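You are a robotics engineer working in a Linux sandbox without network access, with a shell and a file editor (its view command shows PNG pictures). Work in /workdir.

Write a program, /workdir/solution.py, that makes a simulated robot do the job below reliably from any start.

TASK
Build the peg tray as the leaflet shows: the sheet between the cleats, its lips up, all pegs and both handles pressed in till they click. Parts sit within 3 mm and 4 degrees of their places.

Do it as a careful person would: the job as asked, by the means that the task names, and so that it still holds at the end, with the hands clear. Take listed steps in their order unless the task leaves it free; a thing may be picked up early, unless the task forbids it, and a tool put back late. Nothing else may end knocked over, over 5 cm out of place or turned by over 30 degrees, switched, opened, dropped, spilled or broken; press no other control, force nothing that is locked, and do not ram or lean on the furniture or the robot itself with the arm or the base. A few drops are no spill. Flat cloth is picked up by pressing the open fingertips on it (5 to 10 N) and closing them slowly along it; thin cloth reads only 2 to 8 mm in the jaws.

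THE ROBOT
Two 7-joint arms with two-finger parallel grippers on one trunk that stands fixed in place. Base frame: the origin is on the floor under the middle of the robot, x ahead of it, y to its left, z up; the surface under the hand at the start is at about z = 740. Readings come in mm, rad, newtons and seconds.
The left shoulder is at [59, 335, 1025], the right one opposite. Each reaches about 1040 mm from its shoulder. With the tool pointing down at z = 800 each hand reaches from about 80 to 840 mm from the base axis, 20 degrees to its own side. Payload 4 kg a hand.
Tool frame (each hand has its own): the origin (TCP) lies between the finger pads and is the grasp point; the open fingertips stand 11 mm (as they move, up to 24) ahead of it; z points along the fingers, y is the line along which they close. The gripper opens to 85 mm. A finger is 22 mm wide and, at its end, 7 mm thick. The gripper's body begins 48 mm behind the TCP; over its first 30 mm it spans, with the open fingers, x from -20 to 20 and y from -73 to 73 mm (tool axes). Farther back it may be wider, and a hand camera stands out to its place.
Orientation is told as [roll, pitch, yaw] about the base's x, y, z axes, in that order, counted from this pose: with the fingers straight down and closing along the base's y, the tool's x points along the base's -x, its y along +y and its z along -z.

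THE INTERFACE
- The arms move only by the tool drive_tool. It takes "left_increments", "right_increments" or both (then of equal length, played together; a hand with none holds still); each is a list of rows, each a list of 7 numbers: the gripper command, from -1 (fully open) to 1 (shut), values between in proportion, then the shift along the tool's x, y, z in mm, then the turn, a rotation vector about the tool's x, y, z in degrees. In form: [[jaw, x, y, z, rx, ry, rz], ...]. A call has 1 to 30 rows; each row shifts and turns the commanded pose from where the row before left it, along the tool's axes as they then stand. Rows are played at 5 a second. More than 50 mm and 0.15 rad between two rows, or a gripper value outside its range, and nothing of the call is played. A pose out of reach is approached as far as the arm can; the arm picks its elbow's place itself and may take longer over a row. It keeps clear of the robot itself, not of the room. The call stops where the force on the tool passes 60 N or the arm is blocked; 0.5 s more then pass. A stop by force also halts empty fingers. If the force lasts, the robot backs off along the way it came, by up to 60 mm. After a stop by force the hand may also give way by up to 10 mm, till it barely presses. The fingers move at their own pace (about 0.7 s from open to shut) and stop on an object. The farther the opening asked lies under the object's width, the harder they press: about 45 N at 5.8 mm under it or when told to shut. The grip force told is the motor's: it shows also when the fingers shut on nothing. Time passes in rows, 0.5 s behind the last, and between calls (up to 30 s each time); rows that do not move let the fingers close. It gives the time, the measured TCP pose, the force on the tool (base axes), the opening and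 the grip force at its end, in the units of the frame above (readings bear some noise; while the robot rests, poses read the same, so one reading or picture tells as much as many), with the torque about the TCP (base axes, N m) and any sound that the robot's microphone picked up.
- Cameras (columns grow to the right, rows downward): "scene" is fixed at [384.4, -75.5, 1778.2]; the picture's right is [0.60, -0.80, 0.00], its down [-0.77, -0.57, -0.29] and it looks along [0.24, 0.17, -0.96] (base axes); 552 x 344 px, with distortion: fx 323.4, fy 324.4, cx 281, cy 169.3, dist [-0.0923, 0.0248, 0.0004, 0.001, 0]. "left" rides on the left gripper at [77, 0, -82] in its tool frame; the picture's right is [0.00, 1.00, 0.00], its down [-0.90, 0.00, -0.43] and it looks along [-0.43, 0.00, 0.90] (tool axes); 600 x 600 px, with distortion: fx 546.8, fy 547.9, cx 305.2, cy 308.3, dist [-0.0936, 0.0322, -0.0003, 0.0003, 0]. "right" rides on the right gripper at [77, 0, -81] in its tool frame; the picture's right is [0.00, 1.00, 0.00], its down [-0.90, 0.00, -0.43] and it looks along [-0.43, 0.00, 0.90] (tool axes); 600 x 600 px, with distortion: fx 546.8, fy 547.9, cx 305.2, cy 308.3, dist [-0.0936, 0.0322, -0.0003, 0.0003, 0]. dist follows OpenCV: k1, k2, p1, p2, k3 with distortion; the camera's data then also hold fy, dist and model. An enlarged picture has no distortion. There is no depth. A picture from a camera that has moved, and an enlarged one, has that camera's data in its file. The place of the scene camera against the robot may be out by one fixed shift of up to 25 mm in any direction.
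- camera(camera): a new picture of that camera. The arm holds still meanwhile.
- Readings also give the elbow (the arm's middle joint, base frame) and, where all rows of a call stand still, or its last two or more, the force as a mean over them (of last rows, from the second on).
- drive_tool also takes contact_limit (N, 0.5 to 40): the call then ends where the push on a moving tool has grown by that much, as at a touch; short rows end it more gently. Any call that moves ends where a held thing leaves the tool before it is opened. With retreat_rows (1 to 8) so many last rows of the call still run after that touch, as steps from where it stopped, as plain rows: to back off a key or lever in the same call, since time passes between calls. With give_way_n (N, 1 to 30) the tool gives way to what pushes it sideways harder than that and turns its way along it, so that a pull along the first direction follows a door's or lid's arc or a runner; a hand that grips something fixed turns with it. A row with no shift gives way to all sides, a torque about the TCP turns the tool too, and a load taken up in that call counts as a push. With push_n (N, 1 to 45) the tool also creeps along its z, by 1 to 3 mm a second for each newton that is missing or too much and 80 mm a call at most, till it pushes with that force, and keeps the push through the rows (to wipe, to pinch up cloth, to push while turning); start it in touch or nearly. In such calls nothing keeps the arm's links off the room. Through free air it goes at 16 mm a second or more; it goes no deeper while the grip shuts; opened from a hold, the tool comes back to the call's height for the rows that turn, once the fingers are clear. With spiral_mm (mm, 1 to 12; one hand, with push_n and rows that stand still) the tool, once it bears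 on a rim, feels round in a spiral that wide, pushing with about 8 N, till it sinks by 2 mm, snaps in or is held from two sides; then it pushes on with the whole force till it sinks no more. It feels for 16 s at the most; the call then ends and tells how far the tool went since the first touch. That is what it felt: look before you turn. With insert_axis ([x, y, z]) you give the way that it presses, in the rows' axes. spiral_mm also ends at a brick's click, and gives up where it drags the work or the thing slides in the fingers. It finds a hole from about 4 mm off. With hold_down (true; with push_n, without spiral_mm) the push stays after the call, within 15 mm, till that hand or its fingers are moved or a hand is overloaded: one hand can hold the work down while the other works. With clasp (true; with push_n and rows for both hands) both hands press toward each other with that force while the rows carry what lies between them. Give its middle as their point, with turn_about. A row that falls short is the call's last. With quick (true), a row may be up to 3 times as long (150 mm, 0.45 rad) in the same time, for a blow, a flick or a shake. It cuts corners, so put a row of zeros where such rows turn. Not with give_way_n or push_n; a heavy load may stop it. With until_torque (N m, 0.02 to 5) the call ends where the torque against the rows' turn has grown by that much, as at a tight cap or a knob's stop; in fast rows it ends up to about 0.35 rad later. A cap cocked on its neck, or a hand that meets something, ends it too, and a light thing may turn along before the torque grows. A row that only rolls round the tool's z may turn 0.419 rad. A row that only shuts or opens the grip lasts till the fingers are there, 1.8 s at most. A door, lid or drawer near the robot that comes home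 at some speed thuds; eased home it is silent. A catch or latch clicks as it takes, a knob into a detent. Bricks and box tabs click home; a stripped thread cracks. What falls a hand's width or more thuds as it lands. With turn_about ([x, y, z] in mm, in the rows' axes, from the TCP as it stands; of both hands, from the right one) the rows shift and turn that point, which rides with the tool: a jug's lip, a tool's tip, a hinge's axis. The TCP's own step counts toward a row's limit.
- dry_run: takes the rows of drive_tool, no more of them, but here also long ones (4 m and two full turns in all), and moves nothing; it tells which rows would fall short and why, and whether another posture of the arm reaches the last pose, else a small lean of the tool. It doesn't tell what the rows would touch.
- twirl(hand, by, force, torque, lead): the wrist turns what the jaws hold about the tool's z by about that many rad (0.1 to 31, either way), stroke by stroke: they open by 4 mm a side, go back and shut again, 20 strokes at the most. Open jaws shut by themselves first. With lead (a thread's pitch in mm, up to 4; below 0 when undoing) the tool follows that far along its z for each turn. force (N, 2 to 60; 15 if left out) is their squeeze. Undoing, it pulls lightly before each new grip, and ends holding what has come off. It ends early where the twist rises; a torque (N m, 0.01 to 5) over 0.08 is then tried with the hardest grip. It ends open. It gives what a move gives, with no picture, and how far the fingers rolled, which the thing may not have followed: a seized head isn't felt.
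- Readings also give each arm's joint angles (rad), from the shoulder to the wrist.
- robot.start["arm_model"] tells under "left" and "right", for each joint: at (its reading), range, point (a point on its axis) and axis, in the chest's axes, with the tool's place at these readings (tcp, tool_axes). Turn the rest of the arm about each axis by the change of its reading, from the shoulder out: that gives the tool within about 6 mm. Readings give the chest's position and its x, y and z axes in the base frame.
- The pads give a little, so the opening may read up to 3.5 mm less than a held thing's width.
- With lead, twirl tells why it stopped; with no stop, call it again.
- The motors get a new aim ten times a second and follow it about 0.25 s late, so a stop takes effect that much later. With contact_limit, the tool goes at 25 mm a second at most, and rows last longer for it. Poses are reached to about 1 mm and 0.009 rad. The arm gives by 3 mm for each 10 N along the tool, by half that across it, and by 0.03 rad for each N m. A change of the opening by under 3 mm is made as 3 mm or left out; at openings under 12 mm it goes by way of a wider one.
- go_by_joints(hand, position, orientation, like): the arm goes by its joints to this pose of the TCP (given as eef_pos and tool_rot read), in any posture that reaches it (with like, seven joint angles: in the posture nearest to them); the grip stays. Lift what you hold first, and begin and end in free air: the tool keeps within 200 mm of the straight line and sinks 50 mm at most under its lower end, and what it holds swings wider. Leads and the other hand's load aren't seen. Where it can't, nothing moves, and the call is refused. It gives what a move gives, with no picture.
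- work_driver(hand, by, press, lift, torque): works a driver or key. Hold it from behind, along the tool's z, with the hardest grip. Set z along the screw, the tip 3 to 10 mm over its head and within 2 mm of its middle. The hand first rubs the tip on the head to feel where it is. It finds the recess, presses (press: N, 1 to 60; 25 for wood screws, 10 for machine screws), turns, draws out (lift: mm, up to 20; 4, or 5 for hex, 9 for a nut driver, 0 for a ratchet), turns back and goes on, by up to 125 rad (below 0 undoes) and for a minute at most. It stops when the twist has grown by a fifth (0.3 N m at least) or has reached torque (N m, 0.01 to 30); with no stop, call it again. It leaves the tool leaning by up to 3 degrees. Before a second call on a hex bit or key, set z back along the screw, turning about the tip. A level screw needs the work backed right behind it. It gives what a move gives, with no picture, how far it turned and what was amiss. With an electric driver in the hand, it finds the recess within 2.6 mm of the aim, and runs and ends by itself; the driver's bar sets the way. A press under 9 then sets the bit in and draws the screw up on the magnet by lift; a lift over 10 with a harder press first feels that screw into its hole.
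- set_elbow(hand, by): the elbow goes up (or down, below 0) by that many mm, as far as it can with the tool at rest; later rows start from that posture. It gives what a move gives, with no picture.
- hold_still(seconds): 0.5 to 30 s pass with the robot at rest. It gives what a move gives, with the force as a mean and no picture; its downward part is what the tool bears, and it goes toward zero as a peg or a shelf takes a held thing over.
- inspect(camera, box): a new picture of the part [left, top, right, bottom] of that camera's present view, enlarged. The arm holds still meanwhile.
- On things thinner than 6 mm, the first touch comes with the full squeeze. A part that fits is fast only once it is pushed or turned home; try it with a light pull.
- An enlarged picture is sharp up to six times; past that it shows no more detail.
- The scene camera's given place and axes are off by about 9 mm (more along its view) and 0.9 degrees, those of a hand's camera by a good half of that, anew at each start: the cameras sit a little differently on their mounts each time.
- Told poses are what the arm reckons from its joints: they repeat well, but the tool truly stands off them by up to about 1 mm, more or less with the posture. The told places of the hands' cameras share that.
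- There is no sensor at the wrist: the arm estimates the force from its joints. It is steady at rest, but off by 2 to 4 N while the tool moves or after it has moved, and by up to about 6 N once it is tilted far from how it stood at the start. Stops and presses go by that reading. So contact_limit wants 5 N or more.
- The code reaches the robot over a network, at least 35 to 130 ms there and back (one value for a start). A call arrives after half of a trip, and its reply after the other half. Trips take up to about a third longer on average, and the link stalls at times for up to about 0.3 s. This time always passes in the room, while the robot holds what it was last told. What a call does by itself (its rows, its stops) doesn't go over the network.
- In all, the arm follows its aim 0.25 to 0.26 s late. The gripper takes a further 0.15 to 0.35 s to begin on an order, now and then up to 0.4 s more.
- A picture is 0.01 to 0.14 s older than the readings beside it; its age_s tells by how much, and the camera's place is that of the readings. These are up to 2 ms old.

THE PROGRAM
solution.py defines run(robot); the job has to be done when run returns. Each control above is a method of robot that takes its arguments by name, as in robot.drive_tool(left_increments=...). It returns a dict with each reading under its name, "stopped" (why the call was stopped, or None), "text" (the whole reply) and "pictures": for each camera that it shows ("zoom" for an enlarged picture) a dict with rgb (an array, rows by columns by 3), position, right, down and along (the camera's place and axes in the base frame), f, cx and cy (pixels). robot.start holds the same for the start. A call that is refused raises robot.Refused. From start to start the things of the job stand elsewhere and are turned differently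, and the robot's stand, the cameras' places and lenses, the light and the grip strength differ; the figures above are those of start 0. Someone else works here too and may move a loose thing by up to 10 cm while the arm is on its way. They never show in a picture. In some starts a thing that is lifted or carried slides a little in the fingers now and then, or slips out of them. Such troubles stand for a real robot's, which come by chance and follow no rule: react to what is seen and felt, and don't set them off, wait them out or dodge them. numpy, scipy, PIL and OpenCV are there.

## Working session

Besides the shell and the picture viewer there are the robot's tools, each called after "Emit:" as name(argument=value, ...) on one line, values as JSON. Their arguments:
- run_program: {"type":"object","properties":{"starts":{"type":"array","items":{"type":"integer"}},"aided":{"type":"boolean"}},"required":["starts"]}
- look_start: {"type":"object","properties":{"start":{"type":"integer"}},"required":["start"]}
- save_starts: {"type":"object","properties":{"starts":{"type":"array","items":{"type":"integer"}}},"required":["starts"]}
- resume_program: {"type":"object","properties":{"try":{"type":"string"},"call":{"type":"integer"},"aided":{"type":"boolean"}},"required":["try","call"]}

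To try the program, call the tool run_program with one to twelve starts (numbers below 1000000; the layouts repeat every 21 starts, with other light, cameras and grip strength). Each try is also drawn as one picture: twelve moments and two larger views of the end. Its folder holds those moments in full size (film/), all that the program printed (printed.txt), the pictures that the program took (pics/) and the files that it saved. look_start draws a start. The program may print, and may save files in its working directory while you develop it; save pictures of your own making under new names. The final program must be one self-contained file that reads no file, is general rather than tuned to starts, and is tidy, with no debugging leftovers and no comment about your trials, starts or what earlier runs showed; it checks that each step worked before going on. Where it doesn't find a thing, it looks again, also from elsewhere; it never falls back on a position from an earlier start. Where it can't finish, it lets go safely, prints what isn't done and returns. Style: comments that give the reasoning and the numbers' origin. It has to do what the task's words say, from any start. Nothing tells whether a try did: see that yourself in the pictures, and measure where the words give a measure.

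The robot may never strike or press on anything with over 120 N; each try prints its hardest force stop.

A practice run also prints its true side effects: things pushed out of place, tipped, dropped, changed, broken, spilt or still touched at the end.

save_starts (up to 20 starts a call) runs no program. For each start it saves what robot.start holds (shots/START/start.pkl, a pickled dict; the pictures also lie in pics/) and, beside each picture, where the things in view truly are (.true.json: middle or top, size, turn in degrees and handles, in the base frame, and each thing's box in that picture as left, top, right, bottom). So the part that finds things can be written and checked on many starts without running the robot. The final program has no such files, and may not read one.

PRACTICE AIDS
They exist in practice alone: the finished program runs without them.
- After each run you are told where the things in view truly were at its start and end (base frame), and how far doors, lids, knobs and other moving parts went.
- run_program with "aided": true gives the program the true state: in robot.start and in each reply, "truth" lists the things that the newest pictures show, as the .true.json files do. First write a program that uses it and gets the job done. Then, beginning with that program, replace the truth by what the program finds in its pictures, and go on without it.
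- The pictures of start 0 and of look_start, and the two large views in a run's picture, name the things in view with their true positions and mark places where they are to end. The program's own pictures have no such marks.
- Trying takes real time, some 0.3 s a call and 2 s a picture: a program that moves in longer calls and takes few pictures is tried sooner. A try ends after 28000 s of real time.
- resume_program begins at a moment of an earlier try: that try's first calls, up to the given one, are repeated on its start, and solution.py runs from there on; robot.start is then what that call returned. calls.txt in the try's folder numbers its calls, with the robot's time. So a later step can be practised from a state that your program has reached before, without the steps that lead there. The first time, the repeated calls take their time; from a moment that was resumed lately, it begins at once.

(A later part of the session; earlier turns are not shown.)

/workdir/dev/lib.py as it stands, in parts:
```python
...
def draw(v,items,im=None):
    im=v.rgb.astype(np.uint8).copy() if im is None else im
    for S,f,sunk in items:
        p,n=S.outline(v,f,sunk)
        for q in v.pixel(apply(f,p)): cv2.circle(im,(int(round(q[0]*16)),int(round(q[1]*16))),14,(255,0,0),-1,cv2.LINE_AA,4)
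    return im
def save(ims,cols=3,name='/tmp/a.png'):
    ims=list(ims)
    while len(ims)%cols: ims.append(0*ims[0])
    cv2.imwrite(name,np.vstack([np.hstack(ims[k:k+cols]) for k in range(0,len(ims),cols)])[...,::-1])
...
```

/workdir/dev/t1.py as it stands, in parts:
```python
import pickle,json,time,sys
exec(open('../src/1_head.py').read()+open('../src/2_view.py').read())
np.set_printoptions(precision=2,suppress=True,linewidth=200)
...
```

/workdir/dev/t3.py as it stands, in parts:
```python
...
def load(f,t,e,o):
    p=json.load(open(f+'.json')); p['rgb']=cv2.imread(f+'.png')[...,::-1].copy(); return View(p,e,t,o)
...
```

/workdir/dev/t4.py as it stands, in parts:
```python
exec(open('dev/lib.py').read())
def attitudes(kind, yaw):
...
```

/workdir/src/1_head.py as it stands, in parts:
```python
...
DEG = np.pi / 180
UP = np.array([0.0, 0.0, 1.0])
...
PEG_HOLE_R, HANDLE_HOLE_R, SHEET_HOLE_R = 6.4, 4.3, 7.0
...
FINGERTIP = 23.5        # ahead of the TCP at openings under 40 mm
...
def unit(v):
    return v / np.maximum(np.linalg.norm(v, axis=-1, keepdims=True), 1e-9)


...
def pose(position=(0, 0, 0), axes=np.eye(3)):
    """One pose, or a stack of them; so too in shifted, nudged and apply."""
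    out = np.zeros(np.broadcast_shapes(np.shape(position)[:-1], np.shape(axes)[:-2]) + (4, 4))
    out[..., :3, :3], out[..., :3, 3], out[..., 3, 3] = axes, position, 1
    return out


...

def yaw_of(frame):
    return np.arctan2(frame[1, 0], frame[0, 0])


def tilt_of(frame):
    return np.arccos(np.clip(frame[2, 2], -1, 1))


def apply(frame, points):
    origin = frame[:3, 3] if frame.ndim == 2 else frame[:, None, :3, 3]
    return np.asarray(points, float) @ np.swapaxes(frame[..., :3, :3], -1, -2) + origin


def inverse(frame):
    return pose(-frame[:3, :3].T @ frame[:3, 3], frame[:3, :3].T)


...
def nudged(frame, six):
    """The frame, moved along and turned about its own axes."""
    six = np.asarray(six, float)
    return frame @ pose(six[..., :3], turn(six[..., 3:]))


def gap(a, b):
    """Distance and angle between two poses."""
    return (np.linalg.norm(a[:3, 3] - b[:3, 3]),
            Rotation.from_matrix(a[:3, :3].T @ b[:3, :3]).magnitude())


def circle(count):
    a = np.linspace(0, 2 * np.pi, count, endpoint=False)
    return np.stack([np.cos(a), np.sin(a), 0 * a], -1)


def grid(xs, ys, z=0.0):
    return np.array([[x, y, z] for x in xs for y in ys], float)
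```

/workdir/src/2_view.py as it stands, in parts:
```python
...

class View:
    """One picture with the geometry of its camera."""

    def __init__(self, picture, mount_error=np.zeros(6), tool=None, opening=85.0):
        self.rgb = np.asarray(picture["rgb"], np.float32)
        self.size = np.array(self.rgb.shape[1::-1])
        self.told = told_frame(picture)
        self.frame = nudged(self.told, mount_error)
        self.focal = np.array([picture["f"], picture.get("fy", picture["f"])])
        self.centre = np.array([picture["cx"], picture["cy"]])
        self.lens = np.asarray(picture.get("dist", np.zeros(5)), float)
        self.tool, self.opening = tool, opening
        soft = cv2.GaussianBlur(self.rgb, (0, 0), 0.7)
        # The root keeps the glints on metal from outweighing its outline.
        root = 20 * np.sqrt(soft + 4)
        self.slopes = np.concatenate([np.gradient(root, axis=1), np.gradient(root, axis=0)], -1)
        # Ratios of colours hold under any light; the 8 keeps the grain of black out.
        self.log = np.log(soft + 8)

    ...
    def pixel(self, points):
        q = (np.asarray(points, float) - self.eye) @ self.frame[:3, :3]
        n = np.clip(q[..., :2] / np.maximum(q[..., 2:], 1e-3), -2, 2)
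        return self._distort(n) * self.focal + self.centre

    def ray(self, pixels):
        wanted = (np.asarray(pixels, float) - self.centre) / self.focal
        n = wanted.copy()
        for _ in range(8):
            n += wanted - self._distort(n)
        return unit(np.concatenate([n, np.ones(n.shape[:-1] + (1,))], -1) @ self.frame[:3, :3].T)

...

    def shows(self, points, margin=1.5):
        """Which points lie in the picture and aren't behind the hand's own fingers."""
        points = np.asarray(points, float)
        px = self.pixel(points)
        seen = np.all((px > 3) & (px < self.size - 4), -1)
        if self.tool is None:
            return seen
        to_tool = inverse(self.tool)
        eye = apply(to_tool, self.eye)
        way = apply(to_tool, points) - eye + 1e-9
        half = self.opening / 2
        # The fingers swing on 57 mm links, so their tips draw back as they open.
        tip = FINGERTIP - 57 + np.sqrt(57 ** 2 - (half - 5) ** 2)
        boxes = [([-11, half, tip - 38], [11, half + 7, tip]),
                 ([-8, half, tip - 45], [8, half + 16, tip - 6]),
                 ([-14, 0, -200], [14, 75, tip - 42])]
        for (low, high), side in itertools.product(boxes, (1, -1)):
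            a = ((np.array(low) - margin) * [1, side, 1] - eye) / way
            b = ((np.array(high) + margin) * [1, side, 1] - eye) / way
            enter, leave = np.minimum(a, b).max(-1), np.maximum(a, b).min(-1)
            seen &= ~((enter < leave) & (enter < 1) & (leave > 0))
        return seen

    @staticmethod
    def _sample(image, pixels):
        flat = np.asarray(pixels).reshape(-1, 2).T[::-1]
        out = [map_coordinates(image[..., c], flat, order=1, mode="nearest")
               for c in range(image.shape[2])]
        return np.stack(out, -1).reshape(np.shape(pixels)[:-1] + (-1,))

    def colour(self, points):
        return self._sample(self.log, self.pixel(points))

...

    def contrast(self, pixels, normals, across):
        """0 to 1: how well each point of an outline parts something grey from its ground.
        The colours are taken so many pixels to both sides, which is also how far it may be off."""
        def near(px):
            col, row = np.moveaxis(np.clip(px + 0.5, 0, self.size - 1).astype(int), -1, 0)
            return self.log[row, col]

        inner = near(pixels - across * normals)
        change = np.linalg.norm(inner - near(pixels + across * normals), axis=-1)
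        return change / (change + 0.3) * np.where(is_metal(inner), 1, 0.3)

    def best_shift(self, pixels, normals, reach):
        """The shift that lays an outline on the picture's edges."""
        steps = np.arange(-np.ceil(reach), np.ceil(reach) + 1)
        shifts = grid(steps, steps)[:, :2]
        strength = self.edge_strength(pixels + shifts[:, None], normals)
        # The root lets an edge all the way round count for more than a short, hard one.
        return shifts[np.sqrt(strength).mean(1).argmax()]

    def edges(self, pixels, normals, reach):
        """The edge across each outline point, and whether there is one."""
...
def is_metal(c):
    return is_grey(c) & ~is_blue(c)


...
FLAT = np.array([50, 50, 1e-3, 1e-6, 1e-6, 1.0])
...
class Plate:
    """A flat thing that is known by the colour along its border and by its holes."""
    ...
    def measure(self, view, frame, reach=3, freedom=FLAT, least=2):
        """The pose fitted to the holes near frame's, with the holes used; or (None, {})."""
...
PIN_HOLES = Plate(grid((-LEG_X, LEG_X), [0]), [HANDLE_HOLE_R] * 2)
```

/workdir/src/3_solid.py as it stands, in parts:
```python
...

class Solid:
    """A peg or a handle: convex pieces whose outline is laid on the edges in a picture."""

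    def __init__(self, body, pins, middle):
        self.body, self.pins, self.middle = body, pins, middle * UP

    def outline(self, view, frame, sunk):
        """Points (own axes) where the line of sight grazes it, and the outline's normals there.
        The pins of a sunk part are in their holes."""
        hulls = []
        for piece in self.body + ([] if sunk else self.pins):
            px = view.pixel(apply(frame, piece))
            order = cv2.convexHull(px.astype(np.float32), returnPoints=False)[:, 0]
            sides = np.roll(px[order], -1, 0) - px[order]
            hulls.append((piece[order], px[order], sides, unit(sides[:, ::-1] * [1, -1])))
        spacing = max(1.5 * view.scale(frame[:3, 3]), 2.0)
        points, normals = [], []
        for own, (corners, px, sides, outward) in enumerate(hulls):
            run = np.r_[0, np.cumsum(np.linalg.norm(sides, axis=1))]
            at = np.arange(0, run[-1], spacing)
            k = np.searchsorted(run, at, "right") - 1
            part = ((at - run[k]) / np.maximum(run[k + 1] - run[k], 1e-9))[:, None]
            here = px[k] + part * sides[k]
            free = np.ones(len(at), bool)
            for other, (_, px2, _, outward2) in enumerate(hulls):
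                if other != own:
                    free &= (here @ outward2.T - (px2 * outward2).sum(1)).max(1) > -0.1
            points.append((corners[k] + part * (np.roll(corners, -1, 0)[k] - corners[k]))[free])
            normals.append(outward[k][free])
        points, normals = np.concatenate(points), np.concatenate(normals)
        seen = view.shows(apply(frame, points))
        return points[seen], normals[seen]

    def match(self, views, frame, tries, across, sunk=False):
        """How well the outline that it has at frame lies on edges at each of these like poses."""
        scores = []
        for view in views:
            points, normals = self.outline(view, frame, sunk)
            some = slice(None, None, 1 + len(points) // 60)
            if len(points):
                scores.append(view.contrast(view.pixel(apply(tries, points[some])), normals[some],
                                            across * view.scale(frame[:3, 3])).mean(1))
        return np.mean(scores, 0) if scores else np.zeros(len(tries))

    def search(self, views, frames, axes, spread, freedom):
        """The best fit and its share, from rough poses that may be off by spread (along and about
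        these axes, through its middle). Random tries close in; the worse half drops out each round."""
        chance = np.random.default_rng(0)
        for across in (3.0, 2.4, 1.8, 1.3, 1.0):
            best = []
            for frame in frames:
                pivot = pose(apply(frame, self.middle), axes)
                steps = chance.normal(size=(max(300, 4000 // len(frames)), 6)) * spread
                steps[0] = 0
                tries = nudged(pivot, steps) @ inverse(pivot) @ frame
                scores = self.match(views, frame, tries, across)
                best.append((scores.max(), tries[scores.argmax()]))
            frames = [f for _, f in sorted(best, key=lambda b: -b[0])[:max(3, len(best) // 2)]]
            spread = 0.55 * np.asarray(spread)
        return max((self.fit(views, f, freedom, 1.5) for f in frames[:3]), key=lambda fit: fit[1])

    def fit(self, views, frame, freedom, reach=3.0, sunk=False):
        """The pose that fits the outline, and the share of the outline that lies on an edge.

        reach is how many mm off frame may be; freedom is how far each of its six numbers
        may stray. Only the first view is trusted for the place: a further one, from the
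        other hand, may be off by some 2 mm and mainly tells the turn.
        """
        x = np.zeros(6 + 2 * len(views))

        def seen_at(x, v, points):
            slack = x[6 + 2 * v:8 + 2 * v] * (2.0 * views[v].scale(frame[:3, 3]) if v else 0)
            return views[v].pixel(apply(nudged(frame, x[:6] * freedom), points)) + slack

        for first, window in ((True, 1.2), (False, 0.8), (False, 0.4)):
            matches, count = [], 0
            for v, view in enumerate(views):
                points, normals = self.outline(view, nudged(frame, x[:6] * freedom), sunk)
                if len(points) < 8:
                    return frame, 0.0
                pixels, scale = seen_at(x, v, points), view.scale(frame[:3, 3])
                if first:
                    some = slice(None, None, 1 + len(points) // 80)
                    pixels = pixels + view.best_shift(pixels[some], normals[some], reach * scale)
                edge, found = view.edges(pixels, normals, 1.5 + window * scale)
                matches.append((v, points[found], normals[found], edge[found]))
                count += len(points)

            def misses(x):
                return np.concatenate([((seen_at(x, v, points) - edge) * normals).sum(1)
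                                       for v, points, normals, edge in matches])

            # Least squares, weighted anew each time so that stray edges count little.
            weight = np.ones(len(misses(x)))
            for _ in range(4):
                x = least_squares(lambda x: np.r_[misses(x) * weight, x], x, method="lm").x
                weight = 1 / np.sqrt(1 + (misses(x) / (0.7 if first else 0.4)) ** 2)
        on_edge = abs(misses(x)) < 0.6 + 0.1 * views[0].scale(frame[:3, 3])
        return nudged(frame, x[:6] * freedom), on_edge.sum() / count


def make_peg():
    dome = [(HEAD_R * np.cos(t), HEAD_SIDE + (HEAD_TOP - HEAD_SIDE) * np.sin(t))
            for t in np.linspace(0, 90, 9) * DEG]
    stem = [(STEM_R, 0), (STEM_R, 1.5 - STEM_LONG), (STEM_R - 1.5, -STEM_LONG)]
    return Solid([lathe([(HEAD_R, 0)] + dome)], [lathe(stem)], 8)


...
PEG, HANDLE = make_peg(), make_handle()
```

```bash
cd /workdir; grep -vE "^(found|held|hole|pressed|PEG)" runs/026_start4/log.txt | cut -c1-330
```

```text
   true-believed [ 0.03 -0.1   0.1 ] tilt 1 yaw -90.00 -38.80 
   true-believed [ 0.38 -0.62  0.35] tilt 1 yaw -77.00 -26.19 
   true-believed [-0.48 -0.1   0.  ] tilt 0 yaw -90.00 -41.51 
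   true-believed [0.16 0.15 0.43] tilt 0 yaw -68.00 -19.60 
   true-believed [ 0.55 -0.03 -0.2 ] tilt 0 yaw -90.00 -41.73 
peg -45 33 (300, -60) <[543.5 121.7 868.8] y88.0 t71.9> stretch 443.14 twist -0.79 {'stopped': None, 'text': 'every row is in reach', 'every row is in reach': '', 'pictures': {}}
    r 266.60 <[544.2 122.6 869.4] y88.1 t72.1> aim-err [0.53 0.65 0.48] F [-1.0, -1.6, 1.6] o 0.00 
   joints [1.731, 1.251, 1.014, 1.915, -0.695, -0.382, 0.269]
peg -20 33 (300, -30) <[549.3  58.5 858.4] y96.4 t79.7> stretch 353.80 twist 3.23 {'stopped': None, 'text': 'every row is in reach', 'every row is in reach': '', 'pictures': {}}
    r 268.70 <[549.8  58.5 859.1] y96.1 t79.6> aim-err [0.43 0.04 0.59] F [0.8, -1.0, 0.7] o 0.00 
   joints [1.475, 1.314, 0.857, 2.211, -0.34, -1.175, -0.426]
peg 0 25 (300, -90) <[592.8  -8.1 859.4] y148.0 t67.6> stretch 410.56 twist 130.55 {'stopped': None, 'text': 'every row is in reach', 'every row is in reach': '', 'pictures': {}}
    r 272.00 <[593.5  -8.3 859.6] y147.9 t67.7> aim-err [ 0.61 -0.15  0.13] F [1.1, -0.1, -1.2] o 0.00 
   joints [0.942, 1.457, 1.328, 2.023, 0.572, -1.972, 0.305]
peg 20 33 (300, 30) <[600.3 -15.5 858.7] y-27.3 t79.7> stretch 353.50 twist -3.53 {'stopped': None, 'text': 'every row is in reach', 'every row is in reach': '', 'pictures': {}}
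    r 276.30 <[600.8 -15.3 859.1] y-27.5 t79.7> aim-err [0.5  0.23 0.43] F [-0.3, -1.5, -0.4] o 0.00 
   joints [0.665, 1.122, 0.433, 2.197, 0.311, -1.634, -0.777]
peg 45 33 (300, 60) <[657.5 -43.5 869.3] y-18.8 t71.9> stretch 442.79 twist 0.54 {'stopped': None, 'text': 'every row is in reach', 'every row is in reach': '', 'pictures': {}}
    r 278.40 <[657.4 -44.  869.6] y-19.0 t71.9> aim-err [-0.13 -0.52  0.3 ] F [0.7, -0.3, -0.9] o 0.00 
   joints [0.417, 1.012, 0.48, 1.899, 0.902, -1.381, -1.36]
peg 45 22 (360, 60) <[ 644.9 -112.2  857.4] y-26.8 t82.0> stretch 440.84 twist 8.08 {'stopped': None, 'text': 'every row is in reach', 'every row is in reach': '', 'pictures': {}}
    r 280.10 <[ 644.9 -112.7  857.6] y-27.0 t82.0> aim-err [-0.03 -0.47  0.21] F [1.0, -0.8, -0.1] o 0.00 
   joints [0.209, 1.159, 0.438, 1.901, 0.955, -1.695, -1.267]
peg 70 33 (300, 90) <[725.5 -45.7 883.7] y-7.2 t60.5> stretch 597.60 twist -2.26 {'stopped': None, 'text': 'every row is in reach', 'every row is in reach': '', 'pictures': {}}
    r 282.40 <[725.9 -45.8 883. ] y-7.1 t60.4> aim-err [ 0.36 -0.1  -0.69] F [1.1, -0.6, -0.7] o 0.00 
   joints [0.195, 1.038, 0.312, 1.267, 1.602, -1.206, -2.279]
   true-believed [-0.08 -0.65 -0.1 ] tilt 0 yaw -67.00 -18.27 
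HANDLE 1 left <[-3.6  1.  53.3] y2.3 t21.8> <[ 737.1 -115.8  756. ] y0.0 t0.0> <[695.5 281.6 756. ] y-9.5 t0.0>
handle <[ 740.3 -114.9  756. ] y-0.0 t0.0> 0.76 socket <[ 740.  -115.5  756. ] y-0.2 t0.0> 9.60
   true-believed [-0.08  0.85  0.39] tilt 1 yaw -90.00 -0.16 
seat <[695.5 281.6 756. ] y-9.5 t0.0> found <[695.5 281.5 756.1] y-9.6 t0.0> 9.60
handle -45 33 (300, -60) <[523.3 254.8 881.9] y97.4 t71.9> stretch 518.01 twist 3.78 {'stopped': None, 'text': 'every row is in reach', 'every row is in reach': '', 'pictures': {}}
    r 362.80 <[523.4 255.1 881.8] y97.4 t71.9> aim-err [ 0.11  0.28 -0.09] F [0.7, -1.6, 1.0] o 0.00 
   joints [0.983, 1.044, -0.339, 1.607, 2.21, 1.126, -1.655]
handle -20 33 (300, -30) <[539.4 193.4 871.5] y105.8 t79.7> stretch 430.66 twist 6.17 {'stopped': None, 'text': 'every row is in reach', 'every row is in reach': '', 'pictures': {}}
    r 364.90 <[540.  193.6 871.4] y105.9 t79.7> aim-err [ 0.61  0.25 -0.09] F [0.4, -0.2, -0.9] o 0.00 
   joints [0.702, 1.1, -0.38, 1.923, 2.848, 1.337, -2.33]
handle 0 25 (300, -60) <[584.8 133.2 857.1] y148.4 t79.3> stretch 459.72 twist 94.16 {'stopped': None, 'text': 'right hand would fall short: row 3, 4, 5, 6 (row 3: joint 5 at its end (1 is at the shoulder); short by 14.0 mm and 0.14 rad; another posture of the arm reaches the last pose)', 'right hand would fall short': 'row 3, 4
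handle 20 33 (300, 30) <[601.9 128.8 871.8] y-17.8 t79.7> stretch 430.42 twist -6.45 {'stopped': None, 'text': 'right hand would fall short: row 4, 5, 6, 7, 8 (row 4: joint 5, 7 at its end (1 is at the shoulder); short by 9.0 mm and 0.07 rad; another posture of the arm reaches the last pose)', 'right hand would fall short': 'row
handle 45 33 (300, 60) <[663.  110.6 882.4] y-9.3 t71.9> stretch 517.73 twist -4.01 {'stopped': None, 'text': 'right hand would fall short: row 4 (row 4: joint 5 at its end (1 is at the shoulder); short by 15.0 mm and 0.122 rad; another posture of the arm reaches the last pose)', 'right hand would fall short': 'row 4 (row 4: joi
handle 45 22 (360, 60) <[661.8  40.7 870.5] y-17.3 t82.0> stretch 504.49 twist 1.73 {'stopped': None, 'text': 'right hand would fall short: row 3, 4, 5, 6, 7, 8, 9, 10, 11, 12 (row 3: joint 5, 7 at its end (1 is at the shoulder); short by 8.0 mm and 0.052 rad; another posture of the arm reaches the last pose)', 'right hand would
handle 70 33 (300, 90) <[730.4 119.6 896.8] y2.2 t60.5> stretch 672.23 twist -6.12 {'stopped': None, 'text': 'every row is in reach', 'every row is in reach': '', 'pictures': {}}
    r 369.40 <[730.6 119.3 897. ] y2.1 t60.4> aim-err [ 0.19 -0.31  0.18] F [1.1, 0.5, -1.2] o 0.00 
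   joints [0.084, 1.237, -0.576, 0.848, 2.519, -0.84, -2.794]
   true-believed [0.28 1.18 0.19] tilt 1 yaw -100.00 -9.57 
```

```bash
cd /workdir; cat > /tmp/v.py <<'E'
exec(open('dev/lib.py').read())
D=pickle.load(open('runs/026_start4/data.pkl','rb'))
ims=[]
for d in D:
    im=cv2.resize(d['pic']['rgb'],(390,390),interpolation=cv2.INTER_AREA).copy(); cv2.putText(im,'%s %d %d'%(d['tag'],d['dh'],d['el']),(5,20),0,.6,(255,0,255),2); ims.append(im); print(d['pic']['rgb'].shape,d['pic']['f'])
save(ims,4)
E
python3 /tmp/v.py
```

```text
(600, 600, 3) 1767.4
(600, 600, 3) 1766.6
(600, 600, 3) 1764.2
(600, 600, 3) 1773.3
(600, 600, 3) 1766.6
(600, 600, 3) 2135.9
(600, 600, 3) 1773.3
(600, 600, 3) 1028.9
(600, 600, 3) 1028.9
(600, 600, 3) 1032.2
```

View /tmp/a.png

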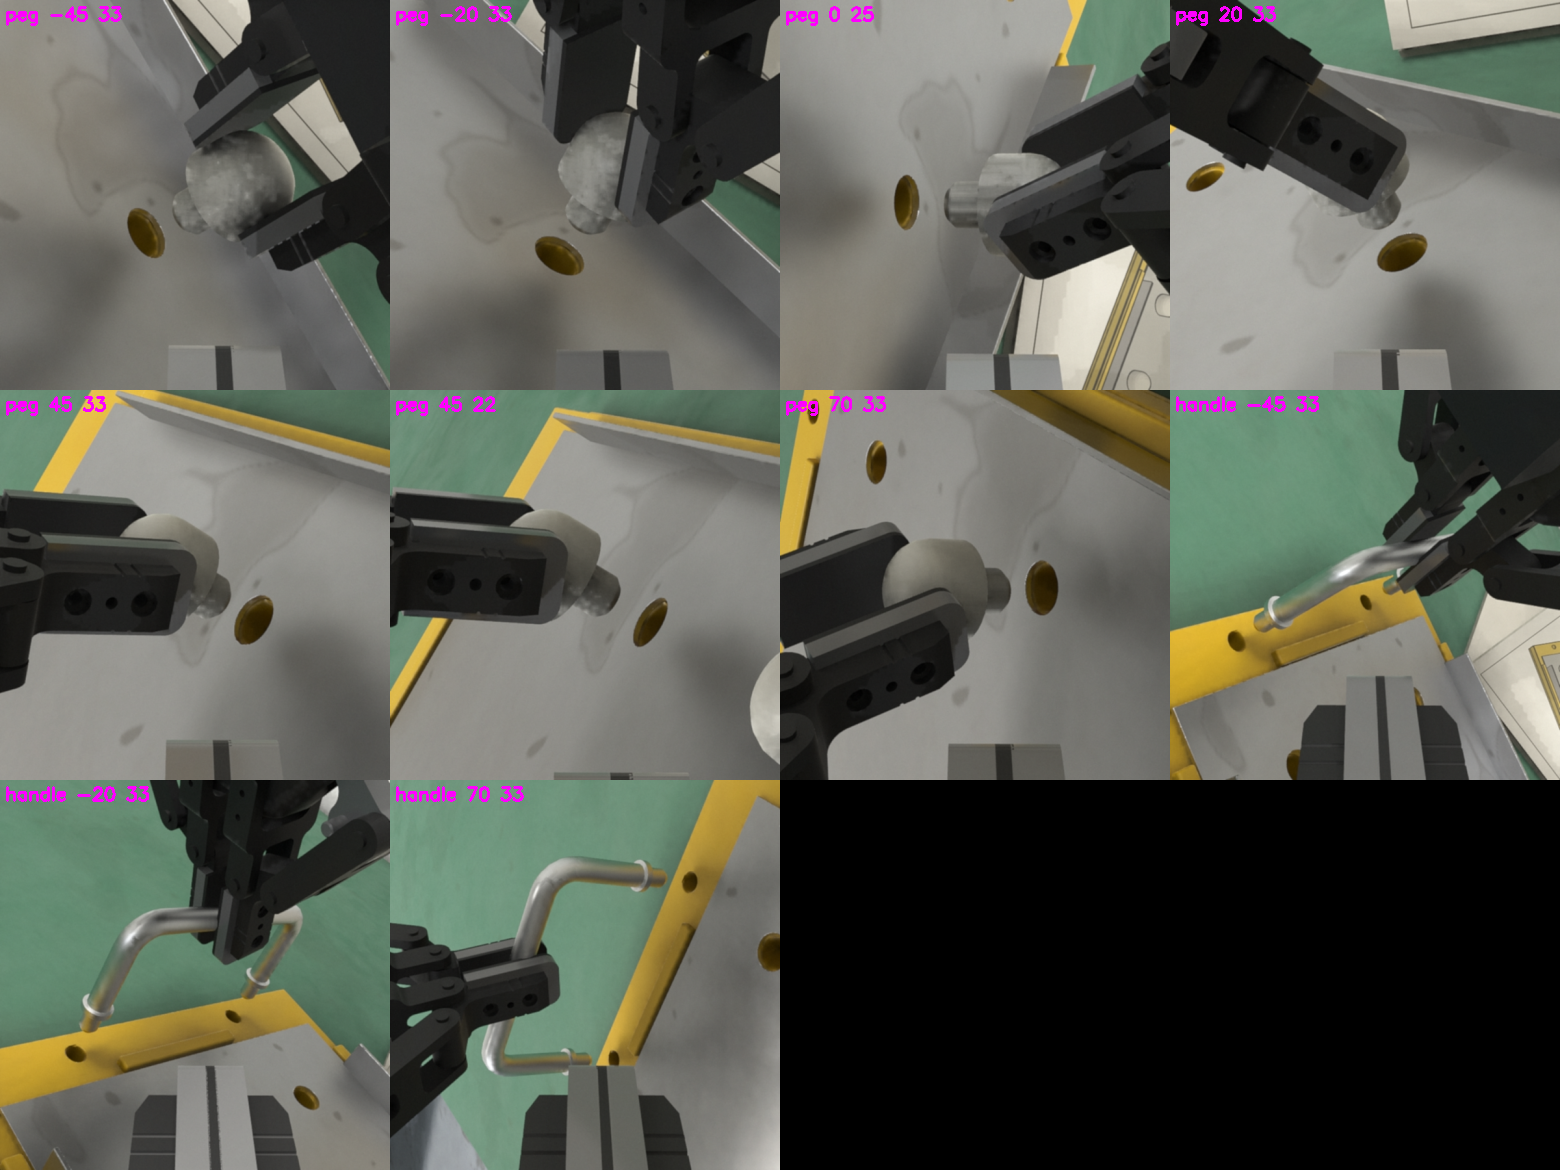

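```bash
cd /workdir; cp -r src src_v2; python3 - <<'E'
s=open('src/1_head.py').read()
s=s.replace('''def yaw_of(frame):
    return np.arctan2(frame[1, 0], frame[0, 0])
''','''def yaw_of(frame):
    return np.arctan2(frame[..., 1, 0], frame[..., 0, 0])
''')
s=s.replace('''def inverse(frame):
    return pose(-frame[:3, :3].T @ frame[:3, 3], frame[:3, :3].T)
''','''def inverse(frame):
    return np.linalg.inv(frame)
''')
s=s.replace('''def gap(a, b):''','''def swung(frame, pivot, six):
    """The frame, moved along and turned about the axes of the pose pivot."""
    return nudged(pivot, six) @ inverse(pivot) @ frame


def gap(a, b):''')
s=s.replace('''    return np.array([[x, y, z] for x in xs for y in ys], float)
''','''    return np.array([[x, y, z] for x in xs for y in ys], float)


def hand_boxes(opening):
    """Low and high corners (tool axes) of boxes that hold the hand: two for each finger, then
    the links, the body, the wrist and the camera. From the task and the other hand's pictures."""
    half = opening / 2
    # The fingers swing on 57 mm links, so their tips draw back as they open.
    tip = FINGERTIP - 57 + np.sqrt(57 ** 2 - (half - 5) ** 2)
    finger = np.array([[[-11, half, tip - 38], [11, half + 7, tip]],
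                       [[-8, half, tip - 45], [8, half + 13, tip - 6]]])
    links = min(half + 42, 75)
    return np.concatenate([finger, np.sort(finger * [1, -1, 1], 1),
                           [[[-18, -links, -48], [18, links, tip - 42]], [[-20, -73, -78], [20, 73, -48]],
                            [[-45, -45, -200], [45, 45, -78]], [[20, -25, -125], [105, 25, -65]]]])
''')
open('src/1_head.py','w').write(s)

s=open('src/2_view.py').read()
s=s.replace('''    """One picture with the geometry of its camera."""

    def __init__(self, picture, mount_error=np.zeros(6), tool=None, opening=85.0):''','''    """One picture with the geometry of its camera, and the hands (tool, opening) that may be in it."""

    def __init__(self, picture, mount_error=np.zeros(6), hands=()):''')
s=s.replace("        self.tool, self.opening = tool, opening\n","        self.hands = hands\n")
a=s.index('    def shows(self'); b=s.index('    @staticmethod\n    def _sample')
s=s[:a]+'''    def shows(self, points):
        """Which points lie in the picture and aren't behind a hand."""
        px = self.pixel(points)
        seen = np.all((px > 3) & (px < self.size - 4), -1)
        for tool, opening in self.hands:
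            seen &= ~hidden(self.eye, points, tool, opening)
        return seen

'''+s[b:]
s=s.replace('''class View:''','''def hidden(eye, points, tool, opening, margin=1.5):
    """Which points that hand hides from the eye."""
    to_tool = inverse(tool)
    eye = apply(to_tool, eye)
    way = apply(to_tool, points) - eye + 1e-9
    behind = np.zeros(way.shape[:-1], bool)
    for low, high in hand_boxes(opening):
        a, b = (low - margin - eye) / way, (high + margin - eye) / way
        enter, leave = np.minimum(a, b).max(-1), np.maximum(a, b).min(-1)
        behind |= (0 < enter) & (enter < np.minimum(leave, 1))
    return behind


class View:''')
open('src/2_view.py','w').write(s)
E
cat > /tmp/v.py <<'E'
exec(open('dev/lib.py').read())
D=pickle.load(open('runs/026_start4/data.pkl','rb'))
ims=[]
for d in [D[i] for i in (0,1,4,5,6,7,8,9)]:
    v=View(d['pic'],d['err'],[(d['holder'],d['opening'])]); im=v.rgb.astype(np.uint8).copy()
    for k,(lo,hi) in enumerate(hand_boxes(d['opening'])):
        c=np.array(list(itertools.product(*zip(lo,hi)))); p=v.pixel(apply(d['holder'],c)).astype(np.int32)
        cv2.polylines(im,[cv2.convexHull(p)],True,(0,255,255) if k<4 else (255,0,255),1)
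    im=draw(v,[(PEG if d['tag']=='peg' else HANDLE,d['holder']@d['grip'],False)],im)
    ims.append(cv2.resize(im,(450,450),interpolation=cv2.INTER_AREA))
save(ims,4)
E
python3 /tmp/v.py
```

```text
(no output)
```

View /tmp/a.png

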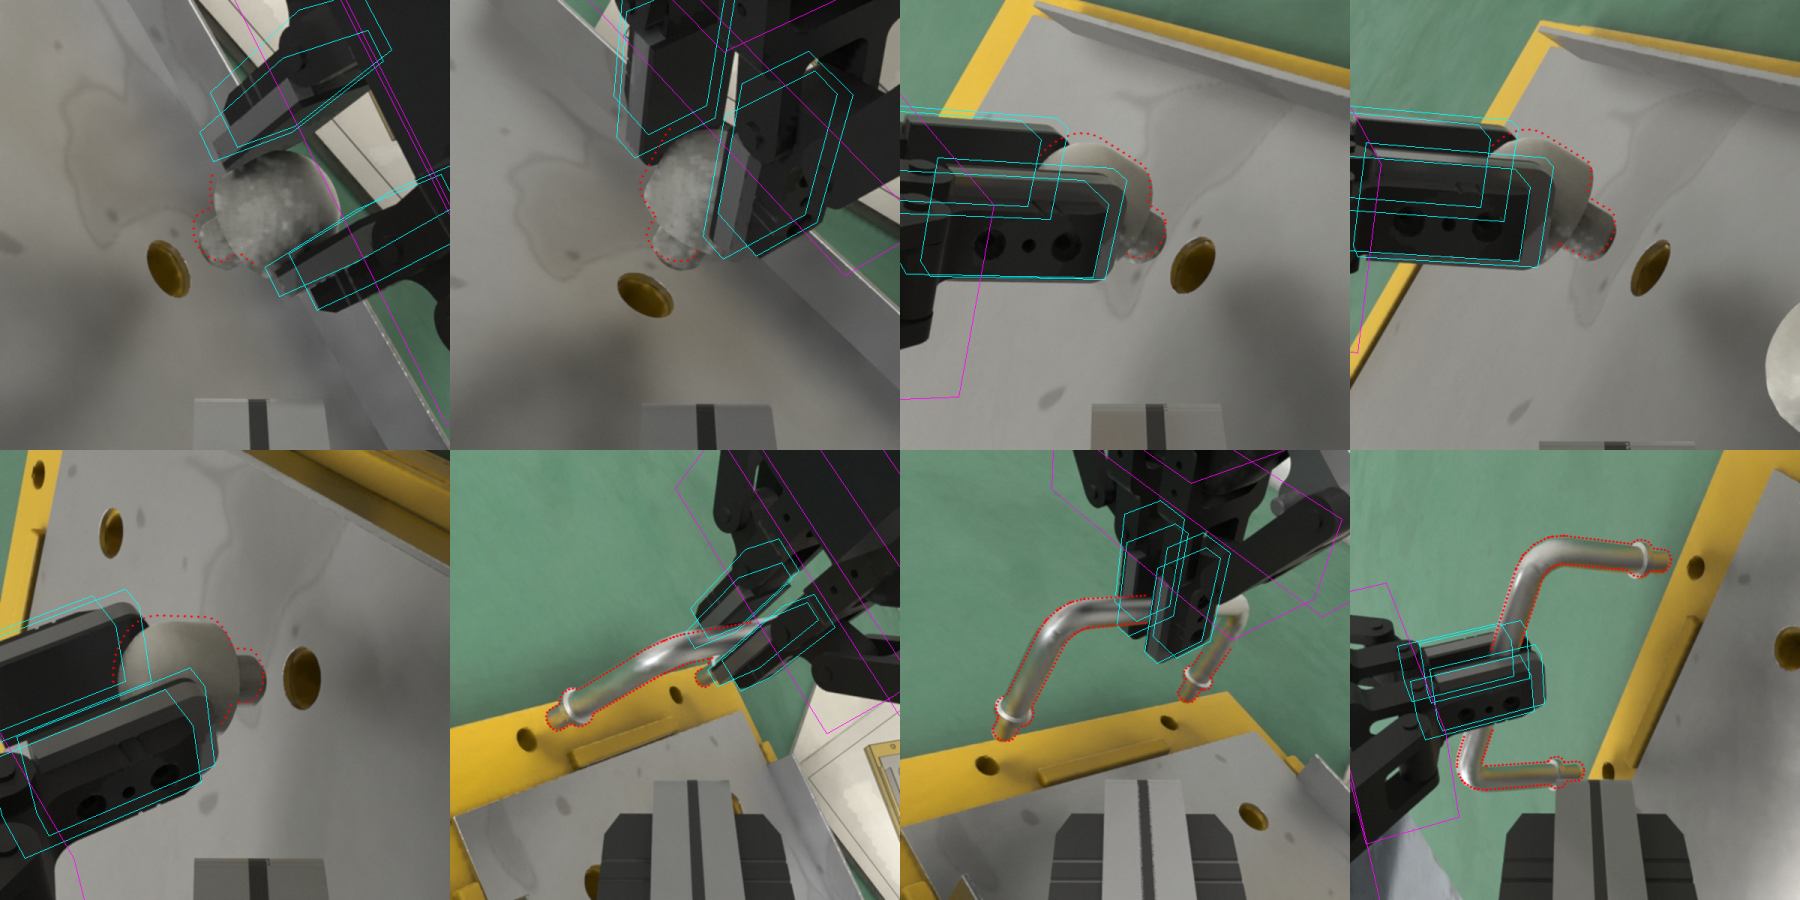

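```bash
cd /workdir; python3 - <<'E'
s=open('src/3_solid.py').read()
a=s.index('class Solid:'); b=s.index('def make_peg')
s=s[:a]+'''class Solid:
    """A peg or a handle: convex pieces whose outline is laid on the edges in pictures."""

    def __init__(self, body, pins, middle):
        self.body, self.pins, self.middle = body, pins, middle * UP
        self.points = np.concatenate(body + pins)

    def pivot(self, frame, axes=np.eye(3)):
        return pose(apply(frame, self.middle), axes)

    def outline(self, view, frame, sunk=False):
        """Points (own axes) where the line of sight grazes it, and the outline's normals there.
        The pins of a sunk part are in their holes."""
        hulls = []
        for piece in self.body + ([] if sunk else self.pins):
            px = view.pixel(apply(frame, piece))
            order = cv2.convexHull(px.astype(np.float32), returnPoints=False)[:, 0]
            sides = np.roll(px[order], -1, 0) - px[order]
            hulls.append((piece[order], px[order], sides, unit(sides[:, ::-1] * [1, -1])))
        spacing = max(1.5 * view.scale(frame[:3, 3]), 2.0)
        points, normals = [], []
        for own, (corners, px, sides, outward) in enumerate(hulls):
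            run = np.r_[0, np.cumsum(np.linalg.norm(sides, axis=1))]
            at = np.arange(0, run[-1], spacing)
            k = np.searchsorted(run, at, "right") - 1
            part = ((at - run[k]) / np.maximum(run[k + 1] - run[k], 1e-9))[:, None]
            here = px[k] + part * sides[k]
            free = np.ones(len(at), bool)
            for other, (_, px2, _, outward2) in enumerate(hulls):
                if other != own:
                    free &= (here @ outward2.T - (px2 * outward2).sum(1)).max(1) > -0.1
            points.append((corners[k] + part * (np.roll(corners, -1, 0)[k] - corners[k]))[free])
            normals.append(outward[k][free])
        return np.concatenate(points), np.concatenate(normals)

    def match(self, view, clear, frame, tries, across):
        """How well the outline that it has at frame lies on edges at each of these like poses."""
        points, normals = self.outline(view, frame)
        some = slice(None, None, 1 + len(points) // 70)
        pixels = view.pixel(apply(tries, points[some]))
        return view.contrast(pixels, normals[some], across * view.scale(frame[:3, 3]), clear).mean(1)

    def search(self, views, frames, axes, spread):
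        """The best fit and its share, from rough poses that may be off by spread (along and about
        these axes, through its middle). Random tries close in; the worse half drops out each round."""
        chance = np.random.default_rng(0)
        masks = [view.clear_to(apply(frames[0], self.middle)) for view in views]
        frames = list(frames) * max(1, 8 // len(frames))
        for shrink, across in ((1, 2.5), (0.6, 2.0), (0.35, 1.5), (0.2, 1.0), (0.1, 0.7)):
            best = []
            for frame in frames:
                steps = chance.normal(size=(400, 6)) * spread * shrink
                steps[0] = 0
                tries = swung(frame, self.pivot(frame, axes), steps)
                scores = sum(self.match(view, clear, frame, tries, across) for view, clear in zip(views, masks))
                best.append((scores.max(), tries[scores.argmax()]))
            frames = [f for _, f in sorted(best, key=lambda b: -b[0])[:max(3, len(best) // 2)]]
        return max((self.fit(views, f, axes, spread) for f in frames[:3]), key=lambda fit: fit[1])

    def fit(self, views, frame, axes, spread, reach=0.0, sunk=False):
        """The pose near frame that fits the outline, and the share of the outline that lies on
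        an edge. It finds edges that are about 1 mm off, and reach mm more."""
        pivot, x = self.pivot(frame, axes), np.zeros(6)
        for first, window in ((True, 1.0), (False, 0.7), (False, 0.4)):
            matches, count, now = [], 0, swung(frame, pivot, x * spread)
            for view in views:
                points, normals = self.outline(view, now, sunk)
                seen = view.shows(apply(now, points))
                if seen.sum() < 8:
                    return frame, 0.0
                points, normals, scale = points[seen], normals[seen], view.scale(frame[:3, 3])
                pixels = view.pixel(apply(now, points))
                if first and reach:
                    some = slice(None, None, 1 + len(points) // 80)
                    pixels = pixels + view.best_shift(pixels[some], normals[some], reach * scale)
                edge, found = view.edges(pixels, normals, 1.5 + window * scale)
                # An edge is found to about 0.4 px, and the model is right to about 0.1 mm.
                matches.append((view, points[found], normals[found] / (0.4 + 0.1 * scale), edge[found]))
                count += len(points)

            def misses(x):
                moved = swung(frame, pivot, x * spread)
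                return np.concatenate([((view.pixel(apply(moved, points)) - edge) * normals).sum(1)
                                       for view, points, normals, edge in matches])

            # Least squares, weighted anew each time so that stray edges count little.
            weight = np.ones(len(misses(x)))
            for _ in range(4):
                x = least_squares(lambda x: np.r_[misses(x) * weight, x], x, method="lm").x
                weight = 1 / np.sqrt(1 + (misses(x) / (1.2 if first else 0.7)) ** 2)
        return swung(frame, pivot, x * spread), (abs(misses(x)) < 1.4).sum() / count


'''+s[b:]
open('src/3_solid.py','w').write(s)

s=open('src/2_view.py').read()
a=s.index('    def contrast(self'); b=s.index('    def best_shift')
s=s[:a]+'''    def clear_to(self, point):
        """For each pixel, whether the sight is free as far as that point."""
        coarse = np.stack(np.meshgrid(*(np.arange(2, size, 4) for size in self.size)), -1)
        seen = self.shows(self.eye + self.ray(coarse) * np.linalg.norm(point - self.eye))
        return cv2.resize(seen.astype(np.uint8), tuple(self.size), interpolation=cv2.INTER_NEAREST) > 0

    def contrast(self, pixels, normals, across, clear):
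        """0 to 1: how well each point of an outline parts something grey from its ground.
        The colours are taken so many pixels to both sides, which is also how far it may be off.
        Where the sight isn't clear, a point gets what a faint edge would."""
        inner, outer = (tuple(np.moveaxis(np.clip(pixels + side * normals + 0.5, 0, self.size - 1).astype(int), -1, 0)[::-1])
                        for side in (-across, across))
        change = np.linalg.norm(self.log[inner] - self.log[outer], axis=-1)
        return np.where(clear[inner] & clear[outer], change / (change + 0.2) * np.where(is_metal(self.log[inner]), 1, 0.3), 0.35)

'''+s[b:]
open('src/2_view.py','w').write(s)
E
cat > dev/t5.py <<'E'
exec(open('dev/lib.py').read())
D=pickle.load(open(sys.argv[1]+'/data.pkl','rb'))
PH=Plate([[0,0,0]],[SHEET_HOLE_R])
rng=np.random.default_rng(1); ims=[]
for tag,kind,plate,spread in (('peg',PEG,PH,np.array([3.5,1,4,.01,.1,0])),('handle',HANDLE,PIN_HOLES,np.array([4,3,4,.15,.08,.04]))):
    S=[d for d in D if d['tag']==tag]
    for a,b in itertools.combinations(S,2):
        if abs(a['dh']-b['dh'])<40: continue
        V=[View(d['pic'],d['err'],[(d['holder'],d['opening'])]) for d in (a,b)]; seat=a['seat']; seats=[plate.measure(v,seat,5,FLAT,len(plate.holes))[0] for v in V]
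        if any(s is None for s in seats): print(tag,a['dh'],b['dh'],'no hole'); continue
        V[1].frame=seats[0]@inverse(seats[1])@V[1].frame
        bel=a['holder']@a['grip']; out=[]
        t0=time.time()
        for k in range(4):
            g=swung(bel,kind.pivot(bel,bel[:3,:3]),rng.normal(size=6)*spread*[1,0,1,1,1,1]*(k>0))
            f,sh=kind.search(V,[g],g[:3,:3],spread); r=inverse(seats[0])@f
            out.append('%s t%.1f s%.2f'%(apply(r,[0,0,-12]),tilt_of(r)/DEG,sh))
            if k==0: ims+= [cv2.resize(draw(v,[(kind,f,False)])[150:450,150:450] if kind is PEG else draw(v,[(kind,f,False)]),(300,300),interpolation=cv2.INTER_AREA) for v in V]
        print(tag,a['dh'],b['dh'],(seats[0]-seat)[:2,3],(seats[1]-seat)[:2,3],'|',' | '.join(out),'%.1fs'%((time.time()-t0)/4))
save(ims[:24],6)
E
python3 dev/t5.py runs/026_start4
```

```text
peg -45 0 [-0.25 -1.81] [ 0.05 -1.7 ] | [-0.12 -0.95 14.5 ] t0.7 s0.70 | [-0.07 -0.87 14.51] t1.1 s0.73 | [-0.11 -0.92 14.5 ] t0.8 s0.70 | [-0.07 -0.92 14.41] t0.8 s0.73 0.5s
peg -45 20 [-0.25 -1.81] [-0.93 -1.29] | [-0.1  -0.88 14.4 ] t0.8 s0.63 | [ 0.25  0.67 13.52] t1.2 s0.56 | [-0.14 -0.83 14.42] t0.8 s0.68 | [-0.09 -0.88 14.38] t0.7 s0.63 0.4s
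peg -45 45 [-0.25 -1.81] [-0.86 -1.01] | [-0.68  2.77 11.86] t0.8 s0.45 | [ 0.08 -0.94 14.24] t0.8 s0.56 | [-0.66  2.76 11.86] t0.6 s0.44 | [-0.56  2.81 11.93] t0.8 s0.50 0.4s
peg -45 45 [-0.25 -1.81] [-0.68 -1.1 ] | [-0.06 -0.86 14.41] t0.5 s0.64 | [-0.1  -0.85 14.44] t0.3 s0.67 | [-0.08 -0.97 14.28] t0.8 s0.62 | [-0.07 -0.84 14.39] t0.7 s0.64 0.5s
peg -45 70 [-0.25 -1.81] [-0.64 -0.99] | [-2.32  2.38 11.87] t0.6 s0.46 | [ 0.36 -0.85 14.17] t1.7 s0.55 | [ 0.26 -0.94 14.19] t1.5 s0.54 | [ 0.26 -0.92 14.19] t1.5 s0.54 0.4s
peg -20 20 [-1.23 -2.  ] [-0.93 -1.29] | [-0.11 -0.82 14.47] t0.9 s0.81 | [-0.09 -0.88 14.42] t0.6 s0.79 | [-0.1  -0.86 14.43] t0.6 s0.81 | [-0.13 -0.79 14.5 ] t1.1 s0.82 0.4s
peg -20 45 [-1.23 -2.  ] [-0.86 -1.01] | [ 0.01 -0.84 14.32] t0.5 s0.68 | [ 0.03 -0.81 14.32] t0.5 s0.68 | [-0.02 -0.9  14.33] t0.8 s0.69 | [ 0.09 -0.74 14.32] t0.7 s0.69 0.4s
peg -20 45 [-1.23 -2.  ] [-0.68 -1.1 ] | [-0.01 -0.83 14.36] t0.5 s0.73 | [-0.06 -0.95 14.34] t1.1 s0.73 | [-0.02 -0.79 14.39] t0.4 s0.74 | [-0.01 -0.84 14.35] t0.5 s0.73 0.5s
peg -20 70 [-1.23 -2.  ] [-0.64 -0.99] | [-0.04 -0.85 14.37] t0.5 s0.62 | [ 0.04 -0.74 14.36] t0.8 s0.63 | [ 0.06 -0.72 14.36] t0.9 s0.64 | [-0.03 -0.83 14.38] t0.5 s0.64 0.5s
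peg 0 45 [ 0.05 -1.7 ] [-0.86 -1.01] | [ 0.04 -0.65 14.37] t0.7 s0.75 | [ 0.04 -0.66 14.34] t0.5 s0.76 | [ 0.06 -0.6  14.36] t0.8 s0.75 | [ 0.03 -0.68 14.35] t0.5 s0.76 0.6s
peg 0 45 [ 0.05 -1.7 ] [-0.68 -1.1 ] | [-0.   -0.7  14.39] t0.4 s0.76 | [-0.01 -0.71 14.38] t0.4 s0.76 | [-0.02 -0.74 14.38] t0.3 s0.76 | [ 0.   -0.69 14.39] t0.5 s0.76 0.5s
peg 0 70 [ 0.05 -1.7 ] [-0.64 -0.99] | [-0.03 -0.75 14.41] t0.5 s0.70 | [-0.03 -0.72 14.42] t0.7 s0.72 | [-0.05 -0.78 14.41] t0.4 s0.70 | [-0.02 -0.71 14.43] t0.8 s0.72 0.4s
peg 20 70 [-0.93 -1.29] [-0.64 -0.99] | [-0.22 -0.68 14.4 ] t0.6 s0.71 | [-0.23 -0.73 14.39] t0.4 s0.68 | [-0.26 -0.83 14.42] t0.3 s0.65 | [-0.23 -0.7  14.39] t0.5 s0.71 0.4s
handle -45 70 [-1.63 -0.16] [-1.07 -1.15] | [ 0.15  0.96 13.86] t0.3 s0.52 | [ 0.15  0.96 13.85] t0.2 s0.51 | [ 0.09  1.01 13.77] t0.3 s0.51 | [ 0.11  1.   13.81] t0.3 s0.52 0.8s
handle -20 70 [-2.37 -1.  ] [-1.07 -1.15] | [ 0.16  1.12 13.76] t0.3 s0.53 | [ 0.16  1.11 13.77] t0.3 s0.53 | [ 0.16  1.11 13.77] t0.3 s0.53 | [ 0.17  1.11 13.75] t0.3 s0.53 0.8s
```

```bash
cd /workdir; cat > /tmp/v.py <<'E'
exec(open('dev/lib.py').read())
D=pickle.load(open('runs/026_start4/data.pkl','rb'))
ims=[]
for i in (2,5,6,8,9):
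    d=D[i]; kind=PEG if d['tag']=='peg' else HANDLE
    v=View(d['pic'],d['err'],[(d['holder'],d['opening'])]); g=d['holder']@d['grip']
    f,sh=kind.search([v],[g],g[:3,:3],np.array([2,2,2,.01,.01,.01])); print(sh)
    p,n=kind.outline(v,f); px=v.pixel(apply(f,p))
    def crop(c,r):
        x,y=(c-r).astype(int); k=600/(2*r); im=cv2.resize(v.rgb[y:y+2*r,x:x+2*r].astype(np.uint8),(600,600),interpolation=cv2.INTER_CUBIC)
        for q in (px-[x,y]+.5)*k-.5: cv2.circle(im,(int(q[0]),int(q[1])),1,(255,0,0),-1)
        ims.append(im)
    if kind is PEG: crop(v.pixel(apply(f,[0,0,2])),120)
    elif i==8: crop(v.pixel(apply(f,[-45,0,20])),130)
    else: crop(v.pixel(apply(f,[-45,0,20])),130); crop(v.pixel(apply(f,[45,0,20])),130)
save(ims,3)
E
python3 /tmp/v.py
```

```text
0.7948717948717948
0.8292682926829268
0.7619047619047619
0.5178571428571429
0.5180180180180181
```

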